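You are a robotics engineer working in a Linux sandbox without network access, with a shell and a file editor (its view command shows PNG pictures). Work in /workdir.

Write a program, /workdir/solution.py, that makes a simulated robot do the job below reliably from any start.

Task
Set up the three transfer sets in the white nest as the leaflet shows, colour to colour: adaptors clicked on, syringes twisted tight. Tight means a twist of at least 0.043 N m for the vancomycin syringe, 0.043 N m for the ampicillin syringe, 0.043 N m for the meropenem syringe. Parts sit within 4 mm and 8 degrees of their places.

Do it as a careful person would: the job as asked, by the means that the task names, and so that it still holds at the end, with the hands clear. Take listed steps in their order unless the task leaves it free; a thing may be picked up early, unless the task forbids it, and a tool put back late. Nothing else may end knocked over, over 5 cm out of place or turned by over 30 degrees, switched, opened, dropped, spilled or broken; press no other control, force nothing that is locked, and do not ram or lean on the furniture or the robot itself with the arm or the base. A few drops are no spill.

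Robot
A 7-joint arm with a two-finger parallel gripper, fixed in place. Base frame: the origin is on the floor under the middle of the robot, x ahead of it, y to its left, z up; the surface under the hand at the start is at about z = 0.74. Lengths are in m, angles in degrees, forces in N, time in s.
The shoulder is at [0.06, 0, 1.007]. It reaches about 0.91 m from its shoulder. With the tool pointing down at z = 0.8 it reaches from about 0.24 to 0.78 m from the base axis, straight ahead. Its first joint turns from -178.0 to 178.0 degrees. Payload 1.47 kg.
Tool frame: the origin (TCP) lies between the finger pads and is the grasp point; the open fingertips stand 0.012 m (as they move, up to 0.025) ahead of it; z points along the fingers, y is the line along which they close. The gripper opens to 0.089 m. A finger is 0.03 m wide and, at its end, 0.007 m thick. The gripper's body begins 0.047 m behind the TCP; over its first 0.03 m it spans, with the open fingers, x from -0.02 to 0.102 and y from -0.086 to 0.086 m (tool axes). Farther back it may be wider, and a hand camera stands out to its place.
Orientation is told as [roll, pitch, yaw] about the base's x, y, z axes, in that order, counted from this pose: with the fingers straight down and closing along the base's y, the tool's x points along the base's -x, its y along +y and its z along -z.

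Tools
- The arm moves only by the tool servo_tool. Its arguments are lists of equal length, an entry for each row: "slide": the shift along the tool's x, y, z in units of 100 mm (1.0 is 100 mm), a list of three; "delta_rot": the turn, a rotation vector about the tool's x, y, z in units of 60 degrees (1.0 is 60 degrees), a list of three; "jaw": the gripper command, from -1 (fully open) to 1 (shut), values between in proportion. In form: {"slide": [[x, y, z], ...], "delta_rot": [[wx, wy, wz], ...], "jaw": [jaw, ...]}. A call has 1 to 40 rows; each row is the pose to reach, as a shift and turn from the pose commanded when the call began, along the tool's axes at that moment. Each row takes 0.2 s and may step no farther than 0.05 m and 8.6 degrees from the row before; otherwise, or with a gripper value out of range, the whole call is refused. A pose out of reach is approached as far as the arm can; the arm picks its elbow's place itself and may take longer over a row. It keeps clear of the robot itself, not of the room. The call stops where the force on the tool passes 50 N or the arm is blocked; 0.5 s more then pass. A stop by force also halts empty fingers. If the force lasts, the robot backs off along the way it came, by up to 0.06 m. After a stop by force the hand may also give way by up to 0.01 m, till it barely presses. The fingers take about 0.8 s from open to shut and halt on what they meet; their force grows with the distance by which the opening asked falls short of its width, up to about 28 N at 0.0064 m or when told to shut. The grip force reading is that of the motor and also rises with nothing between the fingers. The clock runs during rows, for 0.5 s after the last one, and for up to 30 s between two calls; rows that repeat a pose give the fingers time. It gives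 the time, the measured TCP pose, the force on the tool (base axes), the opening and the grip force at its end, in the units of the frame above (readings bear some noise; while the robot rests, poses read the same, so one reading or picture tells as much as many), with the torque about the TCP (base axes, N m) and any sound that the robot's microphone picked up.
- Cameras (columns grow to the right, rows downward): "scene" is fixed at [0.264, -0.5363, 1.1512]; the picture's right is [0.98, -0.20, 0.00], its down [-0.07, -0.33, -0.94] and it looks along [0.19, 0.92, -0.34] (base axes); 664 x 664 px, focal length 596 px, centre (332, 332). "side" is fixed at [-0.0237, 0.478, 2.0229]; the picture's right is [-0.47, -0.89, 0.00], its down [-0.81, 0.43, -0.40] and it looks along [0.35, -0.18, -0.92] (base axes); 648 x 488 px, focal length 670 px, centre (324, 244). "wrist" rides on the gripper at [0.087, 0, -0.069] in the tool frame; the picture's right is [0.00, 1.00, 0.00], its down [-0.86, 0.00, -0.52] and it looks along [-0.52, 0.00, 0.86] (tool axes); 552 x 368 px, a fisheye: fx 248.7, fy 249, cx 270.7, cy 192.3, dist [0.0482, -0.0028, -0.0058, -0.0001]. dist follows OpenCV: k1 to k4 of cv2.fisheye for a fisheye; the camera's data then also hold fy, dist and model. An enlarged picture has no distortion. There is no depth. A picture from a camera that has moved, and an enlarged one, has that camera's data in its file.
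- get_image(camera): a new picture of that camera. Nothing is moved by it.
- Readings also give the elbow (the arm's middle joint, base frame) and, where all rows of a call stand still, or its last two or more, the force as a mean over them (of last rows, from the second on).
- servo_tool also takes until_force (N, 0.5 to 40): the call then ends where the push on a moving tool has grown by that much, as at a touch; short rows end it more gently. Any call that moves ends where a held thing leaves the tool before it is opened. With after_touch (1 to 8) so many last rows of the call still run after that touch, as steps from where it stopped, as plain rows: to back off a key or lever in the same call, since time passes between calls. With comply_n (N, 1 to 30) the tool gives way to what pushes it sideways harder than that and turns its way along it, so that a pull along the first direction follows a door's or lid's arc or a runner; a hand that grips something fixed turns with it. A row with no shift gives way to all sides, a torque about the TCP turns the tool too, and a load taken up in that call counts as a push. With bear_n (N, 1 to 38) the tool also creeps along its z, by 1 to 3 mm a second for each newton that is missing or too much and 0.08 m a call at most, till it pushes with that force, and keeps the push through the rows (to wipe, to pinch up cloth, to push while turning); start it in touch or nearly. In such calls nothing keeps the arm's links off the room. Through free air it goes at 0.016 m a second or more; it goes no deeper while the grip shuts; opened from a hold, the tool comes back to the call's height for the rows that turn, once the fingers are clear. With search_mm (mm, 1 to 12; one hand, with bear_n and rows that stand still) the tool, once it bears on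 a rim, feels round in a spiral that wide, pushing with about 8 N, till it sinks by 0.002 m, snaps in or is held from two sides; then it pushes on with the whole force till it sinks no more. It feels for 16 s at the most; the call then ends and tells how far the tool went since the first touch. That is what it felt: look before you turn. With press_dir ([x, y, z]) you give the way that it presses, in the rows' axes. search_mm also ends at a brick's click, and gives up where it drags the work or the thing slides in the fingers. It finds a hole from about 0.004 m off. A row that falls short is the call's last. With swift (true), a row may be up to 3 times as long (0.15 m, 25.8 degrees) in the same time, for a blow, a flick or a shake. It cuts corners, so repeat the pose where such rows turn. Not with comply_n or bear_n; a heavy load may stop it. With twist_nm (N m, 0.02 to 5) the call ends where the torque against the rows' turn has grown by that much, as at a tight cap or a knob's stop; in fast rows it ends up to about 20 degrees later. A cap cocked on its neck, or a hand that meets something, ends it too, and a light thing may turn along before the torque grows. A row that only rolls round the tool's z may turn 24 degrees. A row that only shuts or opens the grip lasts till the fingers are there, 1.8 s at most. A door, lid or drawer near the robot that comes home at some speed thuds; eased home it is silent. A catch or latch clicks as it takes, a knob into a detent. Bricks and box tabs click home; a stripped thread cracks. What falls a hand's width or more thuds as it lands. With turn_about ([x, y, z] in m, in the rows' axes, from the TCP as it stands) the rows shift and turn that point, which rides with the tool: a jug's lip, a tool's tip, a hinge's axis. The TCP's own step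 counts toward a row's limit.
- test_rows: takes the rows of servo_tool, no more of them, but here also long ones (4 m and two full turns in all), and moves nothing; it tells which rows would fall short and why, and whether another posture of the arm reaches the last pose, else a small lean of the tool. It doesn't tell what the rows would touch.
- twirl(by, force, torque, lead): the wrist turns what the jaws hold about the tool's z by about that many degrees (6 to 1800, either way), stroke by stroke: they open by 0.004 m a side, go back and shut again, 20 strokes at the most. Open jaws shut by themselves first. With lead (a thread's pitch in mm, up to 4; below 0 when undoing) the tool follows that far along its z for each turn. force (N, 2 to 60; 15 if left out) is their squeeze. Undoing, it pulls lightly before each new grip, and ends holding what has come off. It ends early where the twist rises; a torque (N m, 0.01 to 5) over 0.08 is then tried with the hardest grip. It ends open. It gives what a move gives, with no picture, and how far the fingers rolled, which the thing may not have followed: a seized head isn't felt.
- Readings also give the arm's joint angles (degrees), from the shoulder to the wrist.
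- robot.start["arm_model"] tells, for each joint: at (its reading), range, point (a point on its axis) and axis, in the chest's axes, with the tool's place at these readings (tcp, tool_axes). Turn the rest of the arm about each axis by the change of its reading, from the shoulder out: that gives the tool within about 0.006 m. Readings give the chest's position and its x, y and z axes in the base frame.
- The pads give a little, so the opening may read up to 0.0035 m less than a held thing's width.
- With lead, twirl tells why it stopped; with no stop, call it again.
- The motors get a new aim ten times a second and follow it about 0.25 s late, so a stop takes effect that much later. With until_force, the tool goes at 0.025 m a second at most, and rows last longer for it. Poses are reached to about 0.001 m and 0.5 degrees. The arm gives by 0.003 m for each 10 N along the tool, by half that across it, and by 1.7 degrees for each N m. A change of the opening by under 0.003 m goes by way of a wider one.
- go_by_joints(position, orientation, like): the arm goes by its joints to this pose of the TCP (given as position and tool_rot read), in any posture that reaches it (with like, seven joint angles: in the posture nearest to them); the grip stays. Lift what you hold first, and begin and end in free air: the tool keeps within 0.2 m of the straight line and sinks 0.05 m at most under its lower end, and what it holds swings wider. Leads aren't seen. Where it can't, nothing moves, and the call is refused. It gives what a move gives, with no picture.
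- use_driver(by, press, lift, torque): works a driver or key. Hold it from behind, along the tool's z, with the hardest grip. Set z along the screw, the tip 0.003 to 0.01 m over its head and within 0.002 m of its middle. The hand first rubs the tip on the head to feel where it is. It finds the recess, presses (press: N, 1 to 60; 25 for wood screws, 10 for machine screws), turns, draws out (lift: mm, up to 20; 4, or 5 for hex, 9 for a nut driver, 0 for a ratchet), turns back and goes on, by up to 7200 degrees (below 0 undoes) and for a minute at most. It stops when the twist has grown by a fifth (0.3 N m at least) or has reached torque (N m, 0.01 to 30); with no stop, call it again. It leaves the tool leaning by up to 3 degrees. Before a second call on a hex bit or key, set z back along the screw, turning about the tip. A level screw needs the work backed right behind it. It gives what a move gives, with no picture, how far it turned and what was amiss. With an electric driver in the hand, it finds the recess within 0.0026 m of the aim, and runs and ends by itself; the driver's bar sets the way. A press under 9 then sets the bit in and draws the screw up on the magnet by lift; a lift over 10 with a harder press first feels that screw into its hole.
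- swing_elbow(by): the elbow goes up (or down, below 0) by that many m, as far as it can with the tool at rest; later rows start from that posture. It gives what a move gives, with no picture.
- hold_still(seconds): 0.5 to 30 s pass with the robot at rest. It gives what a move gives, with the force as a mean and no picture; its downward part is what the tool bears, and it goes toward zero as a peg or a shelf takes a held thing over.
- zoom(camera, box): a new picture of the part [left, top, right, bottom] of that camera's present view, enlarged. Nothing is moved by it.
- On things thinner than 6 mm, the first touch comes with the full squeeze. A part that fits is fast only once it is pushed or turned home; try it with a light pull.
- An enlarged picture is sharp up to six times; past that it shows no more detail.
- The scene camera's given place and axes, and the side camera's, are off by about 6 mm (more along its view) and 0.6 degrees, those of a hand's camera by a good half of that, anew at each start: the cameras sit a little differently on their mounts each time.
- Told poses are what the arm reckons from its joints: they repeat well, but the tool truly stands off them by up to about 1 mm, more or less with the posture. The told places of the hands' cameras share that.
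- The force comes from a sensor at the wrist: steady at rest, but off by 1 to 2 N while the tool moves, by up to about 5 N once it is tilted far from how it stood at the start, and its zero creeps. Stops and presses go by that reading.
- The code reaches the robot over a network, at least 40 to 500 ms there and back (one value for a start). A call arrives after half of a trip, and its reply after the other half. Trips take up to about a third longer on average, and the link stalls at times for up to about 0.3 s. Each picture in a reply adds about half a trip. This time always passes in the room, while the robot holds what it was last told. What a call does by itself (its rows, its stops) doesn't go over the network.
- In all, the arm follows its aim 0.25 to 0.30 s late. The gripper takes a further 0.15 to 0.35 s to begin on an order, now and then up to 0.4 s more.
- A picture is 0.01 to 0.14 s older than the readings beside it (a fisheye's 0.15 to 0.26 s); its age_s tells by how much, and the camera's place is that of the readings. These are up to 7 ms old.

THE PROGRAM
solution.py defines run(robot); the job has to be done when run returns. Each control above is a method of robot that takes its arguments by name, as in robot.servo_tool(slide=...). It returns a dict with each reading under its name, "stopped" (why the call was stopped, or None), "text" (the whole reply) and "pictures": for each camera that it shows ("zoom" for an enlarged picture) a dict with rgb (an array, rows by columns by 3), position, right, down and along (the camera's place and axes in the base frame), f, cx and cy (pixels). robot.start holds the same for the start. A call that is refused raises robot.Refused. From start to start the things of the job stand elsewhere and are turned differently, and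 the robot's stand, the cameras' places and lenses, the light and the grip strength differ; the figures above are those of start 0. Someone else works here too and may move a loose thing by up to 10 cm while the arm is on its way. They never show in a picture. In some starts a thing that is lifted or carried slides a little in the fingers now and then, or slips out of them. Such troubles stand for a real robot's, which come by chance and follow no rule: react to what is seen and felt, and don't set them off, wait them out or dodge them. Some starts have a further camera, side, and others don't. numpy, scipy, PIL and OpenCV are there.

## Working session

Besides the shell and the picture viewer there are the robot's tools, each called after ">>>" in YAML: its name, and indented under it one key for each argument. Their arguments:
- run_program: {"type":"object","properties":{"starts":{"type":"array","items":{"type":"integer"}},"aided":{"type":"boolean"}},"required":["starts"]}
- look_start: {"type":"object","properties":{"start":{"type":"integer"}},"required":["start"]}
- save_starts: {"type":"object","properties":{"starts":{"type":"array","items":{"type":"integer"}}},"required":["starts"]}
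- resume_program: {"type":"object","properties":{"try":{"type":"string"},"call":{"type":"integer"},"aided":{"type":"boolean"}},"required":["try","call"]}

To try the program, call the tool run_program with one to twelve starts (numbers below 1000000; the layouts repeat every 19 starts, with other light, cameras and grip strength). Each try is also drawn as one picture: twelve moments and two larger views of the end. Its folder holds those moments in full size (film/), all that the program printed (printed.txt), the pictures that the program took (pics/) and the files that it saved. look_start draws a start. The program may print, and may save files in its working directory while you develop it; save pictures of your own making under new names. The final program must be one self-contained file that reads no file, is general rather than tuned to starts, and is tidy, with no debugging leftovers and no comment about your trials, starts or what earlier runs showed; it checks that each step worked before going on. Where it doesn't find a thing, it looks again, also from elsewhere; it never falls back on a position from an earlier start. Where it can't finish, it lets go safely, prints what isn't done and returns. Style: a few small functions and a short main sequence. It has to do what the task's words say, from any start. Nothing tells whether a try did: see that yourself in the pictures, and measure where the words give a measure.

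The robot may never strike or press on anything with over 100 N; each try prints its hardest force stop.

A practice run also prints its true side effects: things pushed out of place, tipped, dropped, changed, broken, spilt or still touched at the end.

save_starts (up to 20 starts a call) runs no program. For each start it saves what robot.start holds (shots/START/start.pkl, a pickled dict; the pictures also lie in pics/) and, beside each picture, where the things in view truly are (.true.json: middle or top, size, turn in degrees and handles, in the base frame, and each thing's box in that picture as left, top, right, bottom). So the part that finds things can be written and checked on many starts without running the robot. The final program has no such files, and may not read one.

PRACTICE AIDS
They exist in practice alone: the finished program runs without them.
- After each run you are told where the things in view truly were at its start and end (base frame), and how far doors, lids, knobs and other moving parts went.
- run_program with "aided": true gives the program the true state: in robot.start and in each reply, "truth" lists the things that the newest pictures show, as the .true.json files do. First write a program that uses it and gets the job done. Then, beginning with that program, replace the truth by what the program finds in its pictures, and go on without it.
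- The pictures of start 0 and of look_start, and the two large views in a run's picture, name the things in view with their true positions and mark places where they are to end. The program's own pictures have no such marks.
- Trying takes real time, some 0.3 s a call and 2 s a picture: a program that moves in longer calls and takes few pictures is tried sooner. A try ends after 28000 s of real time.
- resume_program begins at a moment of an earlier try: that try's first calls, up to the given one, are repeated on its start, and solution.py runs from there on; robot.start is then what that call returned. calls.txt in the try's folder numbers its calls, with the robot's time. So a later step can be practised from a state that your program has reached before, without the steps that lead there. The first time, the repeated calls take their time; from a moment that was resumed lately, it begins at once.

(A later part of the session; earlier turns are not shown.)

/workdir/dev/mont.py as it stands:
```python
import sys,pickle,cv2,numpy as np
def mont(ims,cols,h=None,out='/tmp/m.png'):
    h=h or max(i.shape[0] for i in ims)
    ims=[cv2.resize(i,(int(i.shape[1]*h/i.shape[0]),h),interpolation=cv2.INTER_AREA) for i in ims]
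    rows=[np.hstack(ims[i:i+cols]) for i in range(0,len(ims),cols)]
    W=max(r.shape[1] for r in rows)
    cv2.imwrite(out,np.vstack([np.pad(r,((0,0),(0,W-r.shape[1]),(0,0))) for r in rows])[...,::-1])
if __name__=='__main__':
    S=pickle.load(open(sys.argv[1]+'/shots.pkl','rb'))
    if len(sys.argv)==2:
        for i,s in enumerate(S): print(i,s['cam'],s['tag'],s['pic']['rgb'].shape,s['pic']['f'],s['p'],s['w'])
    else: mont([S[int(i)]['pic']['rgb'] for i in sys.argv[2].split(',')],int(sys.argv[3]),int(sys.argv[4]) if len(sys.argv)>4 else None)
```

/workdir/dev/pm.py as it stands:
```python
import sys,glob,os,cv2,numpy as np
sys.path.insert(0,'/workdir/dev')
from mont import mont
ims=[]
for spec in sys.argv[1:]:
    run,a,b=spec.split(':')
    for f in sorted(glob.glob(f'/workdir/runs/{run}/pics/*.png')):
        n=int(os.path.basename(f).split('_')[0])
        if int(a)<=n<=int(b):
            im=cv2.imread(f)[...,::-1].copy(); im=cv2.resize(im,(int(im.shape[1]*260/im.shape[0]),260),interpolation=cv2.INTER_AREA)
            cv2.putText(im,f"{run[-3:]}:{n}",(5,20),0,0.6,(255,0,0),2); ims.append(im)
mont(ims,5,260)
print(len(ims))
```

```bash
cd /workdir && ls runs/050_start219/pics | grep png | tr '\n' ' '; echo; awk '$2>=280 && $2<=380' runs/050_start219/calls.txt | tr '\n' ';'; echo; echo; ls runs/050_start213/pics | grep png | tr '\n' ' '; echo; awk '$2>=180 && $2<=460' runs/050_start213/calls.txt | tr '\n' ';'; echo; cat runs/050_start219/pics/$(ls runs/050_start219/pics | grep json | sed -n 40p)
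```

```text
000_scene.png 000_side.png 000_wrist.png 004_scene.png 009_wrist.png 012_wrist.png 016_wrist.png 019_wrist.png 023_wrist.png 026_wrist.png 030_wrist.png 033_wrist.png 037_wrist.png 040_wrist.png 044_wrist.png 047_wrist.png 052_zoom.png 056_zoom.png 059_zoom.png 063_zoom.png 066_zoom.png 071_zoom.png 082_zoom.png 083_zoom.png 092_zoom.png 093_zoom.png 097_zoom.png 098_zoom.png 102_zoom.png 105_zoom.png 110_zoom.png 121_zoom.png 122_zoom.png 134_zoom.png 135_zoom.png 138_zoom.png 139_zoom.png 143_zoom.png 146_zoom.png 151_zoom.png 163_zoom.png 164_zoom.png 176_zoom.png 177_zoom.png 180_zoom.png 181_zoom.png 185_zoom.png 189_zoom.png 195_zoom.png 204_zoom.png 205_zoom.png 220_zoom.png 221_zoom.png 224_zoom.png 225_zoom.png 228_zoom.png 232_zoom.png 236_zoom.png 247_zoom.png 248_zoom.png 259_zoom.png 260_zoom.png 263_zoom.png 264_zoom.png 268_zoom.png 272_zoom.png 276_zoom.png 284_scene.png 288_wrist.png 291_wrist.png 294_wrist.png 297_wrist.png 300_wrist.png 303_wrist.png 307_wrist.png 310_wrist.png 313_wrist.png 316_wrist.png 319_wrist.png 322_wrist.png 327_zoom.png 330_zoom.png 333_zoom.png 336_zoom.png 340_zoom.png 343_zoom.png 346_zoom.png 352_zoom.png 362_zoom.png 363_zoom.png 376_zoom.png 377_zoom.png 380_zoom.png 381_zoom.png 384_zoom.png 387_zoom.png 392_zoom.png 401_zoom.png 402_zoom.png 407_zoom.png 416_zoom.png 417_zoom.png 420_zoom.png 421_zoom.png 446_zoom.png 447_zoom.png 450_zoom.png 451_zoom.png 454_zoom.png 457_zoom.png 461_zoom.png 472_zoom.png 473_zoom.png 477_zoom.png 485_zoom.png 486_zoom.png 489_zoom.png 490_zoom.png 515_zoom.png 516_zoom.png 519_zoom.png 520_zoom.png 523_zoom.png 526_zoom.png 530_zoom.png 542_zoom.png 543_zoom.png 550_zoom.png 558_zoom.png 559_zoom.png 562_zoom.png 563_zoom.png 588_zoom.png 589_zoom.png 592_zoom.png 593_zoom.png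 596_zoom.png 597_zoom.png 600_zoom.png 601_zoom.png 604_zoom.png 605_zoom.png 608_zoom.png 609_zoom.png 
186 280.3 s servo_tool;187 282.5 s servo_tool;188 283.6 s servo_tool;189 285.2 s servo_tool;190 286.6 s servo_tool;191 288.0 s go_by_joints;192 289.2 s hold_still;193 289.2 s zoom;194 289.4 s zoom;195 292.0 s go_by_joints;196 293.1 s hold_still;197 293.2 s zoom;198 293.3 s zoom;199 298.2 s go_by_joints;200 299.3 s hold_still;201 299.3 s zoom;202 302.0 s go_by_joints;203 303.1 s hold_still;204 303.1 s zoom;205 305.6 s servo_tool;206 307.0 s go_by_joints;207 308.0 s hold_still;208 308.1 s zoom;209 309.5 s servo_tool;210 311.6 s servo_tool;211 313.0 s servo_tool;212 314.1 s hold_still;213 315.5 s servo_tool;214 316.5 s hold_still;215 319.0 s go_by_joints;216 320.6 s go_by_joints;217 321.7 s hold_still;218 321.7 s zoom;219 323.9 s zoom;220 325.2 s servo_tool;221 327.1 s servo_tool;222 330.1 s servo_tool;223 332.3 s servo_tool;224 333.6 s servo_tool;225 335.2 s servo_tool;226 336.4 s servo_tool;227 337.6 s go_by_joints;228 338.7 s hold_still;229 338.7 s zoom;230 338.9 s zoom;231 341.5 s go_by_joints;232 342.6 s hold_still;233 342.6 s zoom;234 342.8 s zoom;235 349.8 s go_by_joints;236 350.7 s go_by_joints;237 351.8 s hold_still;238 351.9 s zoom;239 356.3 s go_by_joints;240 357.3 s hold_still;241 357.4 s zoom;242 360.1 s servo_tool;243 365.3 s go_by_joints;244 366.4 s hold_still;245 366.4 s zoom;246 367.8 s servo_tool;247 370.1 s servo_tool;248 371.3 s servo_tool;249 372.7 s servo_tool;250 374.3 s servo_tool;251 375.4 s hold_still;252 375.4 s get_image;253 378.9 s go_by_joints;

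000_scene.png 000_side.png 000_wrist.png 004_scene.png 009_wrist.png 012_wrist.png 016_wrist.png 019_wrist.png 023_wrist.png 026_wrist.png 030_wrist.png 033_wrist.png 037_wrist.png 040_wrist.png 044_wrist.png 047_wrist.png 053_zoom.png 057_zoom.png 060_zoom.png 064_zoom.png 068_zoom.png 073_zoom.png 084_zoom.png 085_zoom.png 098_zoom.png 099_zoom.png 102_zoom.png 103_zoom.png 107_zoom.png 110_zoom.png 115_zoom.png 127_zoom.png 128_zoom.png 137_zoom.png 138_zoom.png 141_zoom.png 142_zoom.png 146_zoom.png 149_zoom.png 153_zoom.png 166_zoom.png 167_zoom.png 178_zoom.png 179_zoom.png 182_zoom.png 183_zoom.png 187_zoom.png 190_zoom.png 194_zoom.png 205_zoom.png 206_zoom.png 218_zoom.png 219_zoom.png 222_zoom.png 223_zoom.png 226_zoom.png 230_zoom.png 234_zoom.png 242_scene.png 246_wrist.png 249_wrist.png 252_wrist.png 255_wrist.png 258_wrist.png 262_wrist.png 265_wrist.png 268_wrist.png 271_wrist.png 274_wrist.png 277_wrist.png 281_wrist.png 285_zoom.png 288_zoom.png 292_zoom.png 295_zoom.png 298_zoom.png 302_zoom.png 305_zoom.png 309_zoom.png 320_zoom.png 321_zoom.png 331_zoom.png 332_zoom.png 336_zoom.png 337_zoom.png 341_zoom.png 345_zoom.png 349_zoom.png 360_zoom.png 361_zoom.png 372_zoom.png 373_zoom.png 376_zoom.png 377_zoom.png 380_zoom.png 383_zoom.png 388_zoom.png 398_zoom.png 399_zoom.png 403_zoom.png 412_zoom.png 413_zoom.png 416_zoom.png 417_zoom.png 453_zoom.png 454_zoom.png 457_zoom.png 458_zoom.png 462_zoom.png 465_zoom.png 469_zoom.png 478_zoom.png 479_zoom.png 484_zoom.png 493_zoom.png 494_zoom.png 497_zoom.png 498_zoom.png 532_zoom.png 533_zoom.png 536_zoom.png 537_zoom.png 540_zoom.png 543_zoom.png 547_zoom.png 558_zoom.png 559_zoom.png 564_zoom.png 572_zoom.png 573_zoom.png 576_zoom.png 577_zoom.png 601_zoom.png 602_zoom.png 605_zoom.png 606_zoom.png 609_zoom.png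 610_zoom.png 614_zoom.png 615_zoom.png 618_zoom.png 619_zoom.png 622_zoom.png 623_zoom.png 
112 180.6 s servo_tool;113 181.7 s servo_tool;114 182.9 s go_by_joints;115 184.0 s hold_still;116 184.1 s zoom;117 184.2 s zoom;118 186.9 s go_by_joints;119 188.0 s hold_still;120 188.1 s zoom;121 188.3 s zoom;122 193.3 s go_by_joints;123 194.4 s hold_still;124 194.5 s zoom;125 197.2 s go_by_joints;126 198.3 s hold_still;127 198.4 s zoom;128 200.8 s servo_tool;129 202.3 s go_by_joints;130 203.4 s hold_still;131 203.5 s zoom;132 204.9 s servo_tool;133 207.4 s servo_tool;134 209.2 s servo_tool;135 210.3 s hold_still;136 211.8 s servo_tool;137 212.8 s hold_still;138 215.5 s go_by_joints;139 217.8 s go_by_joints;140 218.7 s go_by_joints;141 219.8 s hold_still;142 220.2 s zoom;143 220.4 s zoom;144 221.8 s servo_tool;145 222.8 s servo_tool;146 223.8 s servo_tool;147 226.9 s servo_tool;148 228.1 s servo_tool;149 229.7 s servo_tool;150 231.0 s servo_tool;151 232.5 s go_by_joints;152 233.6 s hold_still;153 233.7 s zoom;154 233.9 s zoom;155 236.6 s go_by_joints;156 237.7 s hold_still;157 237.8 s zoom;158 238.0 s zoom;159 245.6 s go_by_joints;160 246.7 s hold_still;161 246.8 s zoom;162 249.5 s go_by_joints;163 250.6 s hold_still;164 250.7 s zoom;165 253.4 s servo_tool;166 256.1 s go_by_joints;167 257.2 s hold_still;168 257.3 s zoom;169 258.8 s servo_tool;170 261.0 s servo_tool;171 262.2 s servo_tool;172 263.3 s hold_still;173 264.8 s servo_tool;174 265.9 s hold_still;175 268.1 s go_by_joints;176 269.8 s go_by_joints;177 270.9 s hold_still;178 271.0 s zoom;179 273.1 s zoom;180 274.4 s servo_tool;181 276.3 s servo_tool;182 279.4 s servo_tool;183 281.6 s servo_tool;184 282.8 s servo_tool;185 284.5 s servo_tool;186 285.7 s servo_tool;187 286.9 s go_by_joints;188 288.0 s hold_still;189 288.1 s zoom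;190 288.3 s zoom;191 291.0 s go_by_joints;192 292.1 s hold_still;193 292.2 s zoom;194 292.4 s zoom;195 298.5 s go_by_joints;196 299.6 s hold_still;197 299.7 s zoom;198 302.4 s go_by_joints;199 303.5 s hold_still;200 303.5 s zoom;201 306.5 s servo_tool;202 309.2 s go_by_joints;203 310.3 s hold_still;204 310.4 s zoom;205 311.9 s servo_tool;206 314.1 s servo_tool;207 315.5 s servo_tool;208 317.0 s servo_tool;209 318.6 s servo_tool;210 319.7 s hold_still;211 319.8 s get_image;212 322.1 s go_by_joints;213 323.5 s servo_tool;214 324.6 s hold_still;215 324.7 s get_image;216 326.3 s go_by_joints;217 327.4 s hold_still;218 327.5 s get_image;219 329.0 s go_by_joints;220 330.1 s hold_still;221 330.2 s get_image;222 331.8 s go_by_joints;223 332.9 s hold_still;224 333.0 s get_image;225 334.7 s go_by_joints;226 335.8 s hold_still;227 335.9 s get_image;228 338.2 s go_by_joints;229 339.3 s hold_still;230 339.4 s get_image;231 340.8 s go_by_joints;232 341.9 s hold_still;233 342.0 s get_image;234 343.6 s go_by_joints;235 344.7 s hold_still;236 344.8 s get_image;237 346.9 s go_by_joints;238 348.0 s hold_still;239 348.1 s get_image;240 349.6 s go_by_joints;241 350.7 s hold_still;242 350.8 s get_image;243 352.2 s go_by_joints;244 353.3 s hold_still;245 353.5 s get_image;246 354.9 s go_by_joints;247 356.0 s hold_still;248 356.1 s get_image;249 363.5 s servo_tool;250 367.1 s go_by_joints;251 368.2 s hold_still;252 368.3 s zoom;253 371.6 s go_by_joints;254 372.7 s hold_still;255 372.8 s zoom;256 376.1 s go_by_joints;257 377.1 s hold_still;258 377.3 s zoom;259 382.2 s go_by_joints;260 383.3 s hold_still;261 383.4 s zoom;262 386.1 s go_by_joints;263 387.2 s hold_still;264 387.3 s zoom;265 397.7 s go_by_joints;266 398.8 s hold_still;267 398.9 s zoom;268 401.6 s go_by_joints;269 402.8 s hold_still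;270 402.8 s zoom;271 405.6 s servo_tool;272 408.7 s go_by_joints;273 409.8 s hold_still;274 409.9 s zoom;275 411.3 s servo_tool;276 413.6 s servo_tool;277 415.0 s servo_tool;278 416.1 s hold_still;279 417.5 s servo_tool;280 418.6 s hold_still;281 420.4 s go_by_joints;282 421.4 s go_by_joints;283 422.5 s hold_still;284 422.6 s zoom;285 424.7 s zoom;286 426.1 s servo_tool;287 428.0 s servo_tool;288 431.0 s servo_tool;289 433.3 s servo_tool;290 434.5 s servo_tool;291 436.1 s servo_tool;292 437.6 s servo_tool;293 438.7 s go_by_joints;294 439.8 s hold_still;295 439.9 s zoom;296 440.1 s zoom;297 442.8 s go_by_joints;298 443.9 s hold_still;299 444.0 s zoom;300 444.2 s zoom;301 448.1 s go_by_joints;302 449.1 s go_by_joints;303 450.2 s hold_still;304 450.3 s zoom;305 451.9 s go_by_joints;306 456.2 s go_by_joints;307 457.3 s hold_still;308 457.4 s zoom;
{"position": [0.5493, 0.5825, 0.9391], "right": [1.0, 0.0046, -0.002], "down": [0.0051, -0.8658, 0.5004], "along": [0.0005, -0.5004, -0.8658], "f": 1299.1, "cx": 296.0, "cy": 329.9, "age_s": 0.219}
```

```bash
cd /workdir && python3 dev/pm.py 050_start219:4:4 050_start219:268:284 050_start213:4:4 050_start213:226:242 && cp /tmp/m.png /tmp/m_miss.png; grep -n "did not get hold" -B32 -A6 solution.py
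```

```text
10
1304-        arm, where = self.arm, self.parts[key]
1305-        self.hover(grasp.tool, grasp.width)
1306-        last = self.view_of(key, where)
1307-        now = refit(key, [where], views + [last], (2, 2, 2, 4, 4, 4 * (key[0] == "syringe")))[0]
1308-        if support(key, now, [last]) < SURE:
1309-            self.inspect(key)
1310-            now = where
1311-            if apart(key[0], self.parts[key], where) > 0.0025:
1312-                return False
1313-            self.hover(grasp.tool, grasp.width)
1314-        self.parts[key] = self.origin = now
1315-        self.close_on(key, now @ np.linalg.inv(where) @ grasp.tool, grasp.width)
1316-        arm.move(shifted(arm.tool, 0.05 * UP))
1317-        if not self.holding():
1318-            raise Trouble(f"the {name(key)} slipped out")
1319-        return True
1320-
1321-    def close_on(self, key, tool, width):
1322-        """Feel the way in to a grasp and shut the fingers; a grasp that is blocked won't be chosen again."""
1323-        arm = self.arm
1324-        arm.move(tool @ pose(-0.035 * UP))
1325-        arm.move(tool, 0.005, until_force=5)
1326-        if np.linalg.norm(arm.tool[:3, 3] - tool[:3, 3]) < 0.003:
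1327-            arm.free_force = arm.force
1328-            arm.grip(0)
1329-            if abs(arm.opening - width) < 0.004:
1330-                self.key, self.width, self.held = key, width, centred(np.linalg.inv(arm.tool) @ self.parts.pop(key))
1331-                return
1332-            arm.grip(width + SPARE)
1333-        else:
1334-            arm.missed.append(tool)
1335-        arm.move(arm.tool @ HOVER)
1336:        raise Trouble(f"the fingers did not get hold of the {name(key)}")
1337-
1338-    def let_go(self):
1339-        """Open the fingers and draw the hand back along them."""
1340-        arm = self.arm
1341-        self.parts[self.key], self.key = self.in_hand(), None
1342-        arm.grip(self.width + SPARE)
```

View /tmp/m_miss.png

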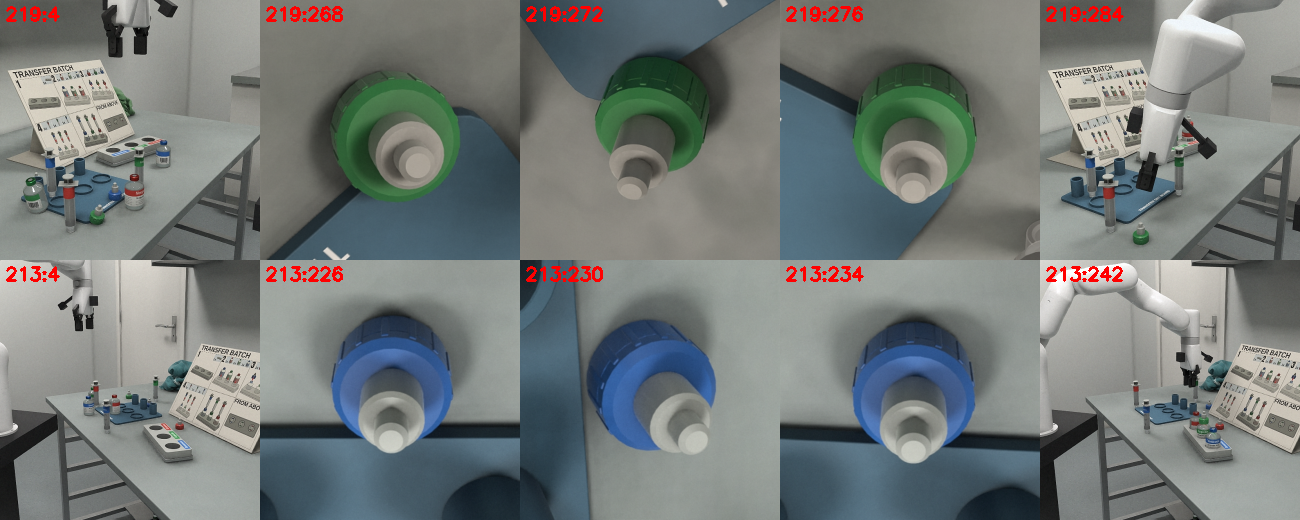

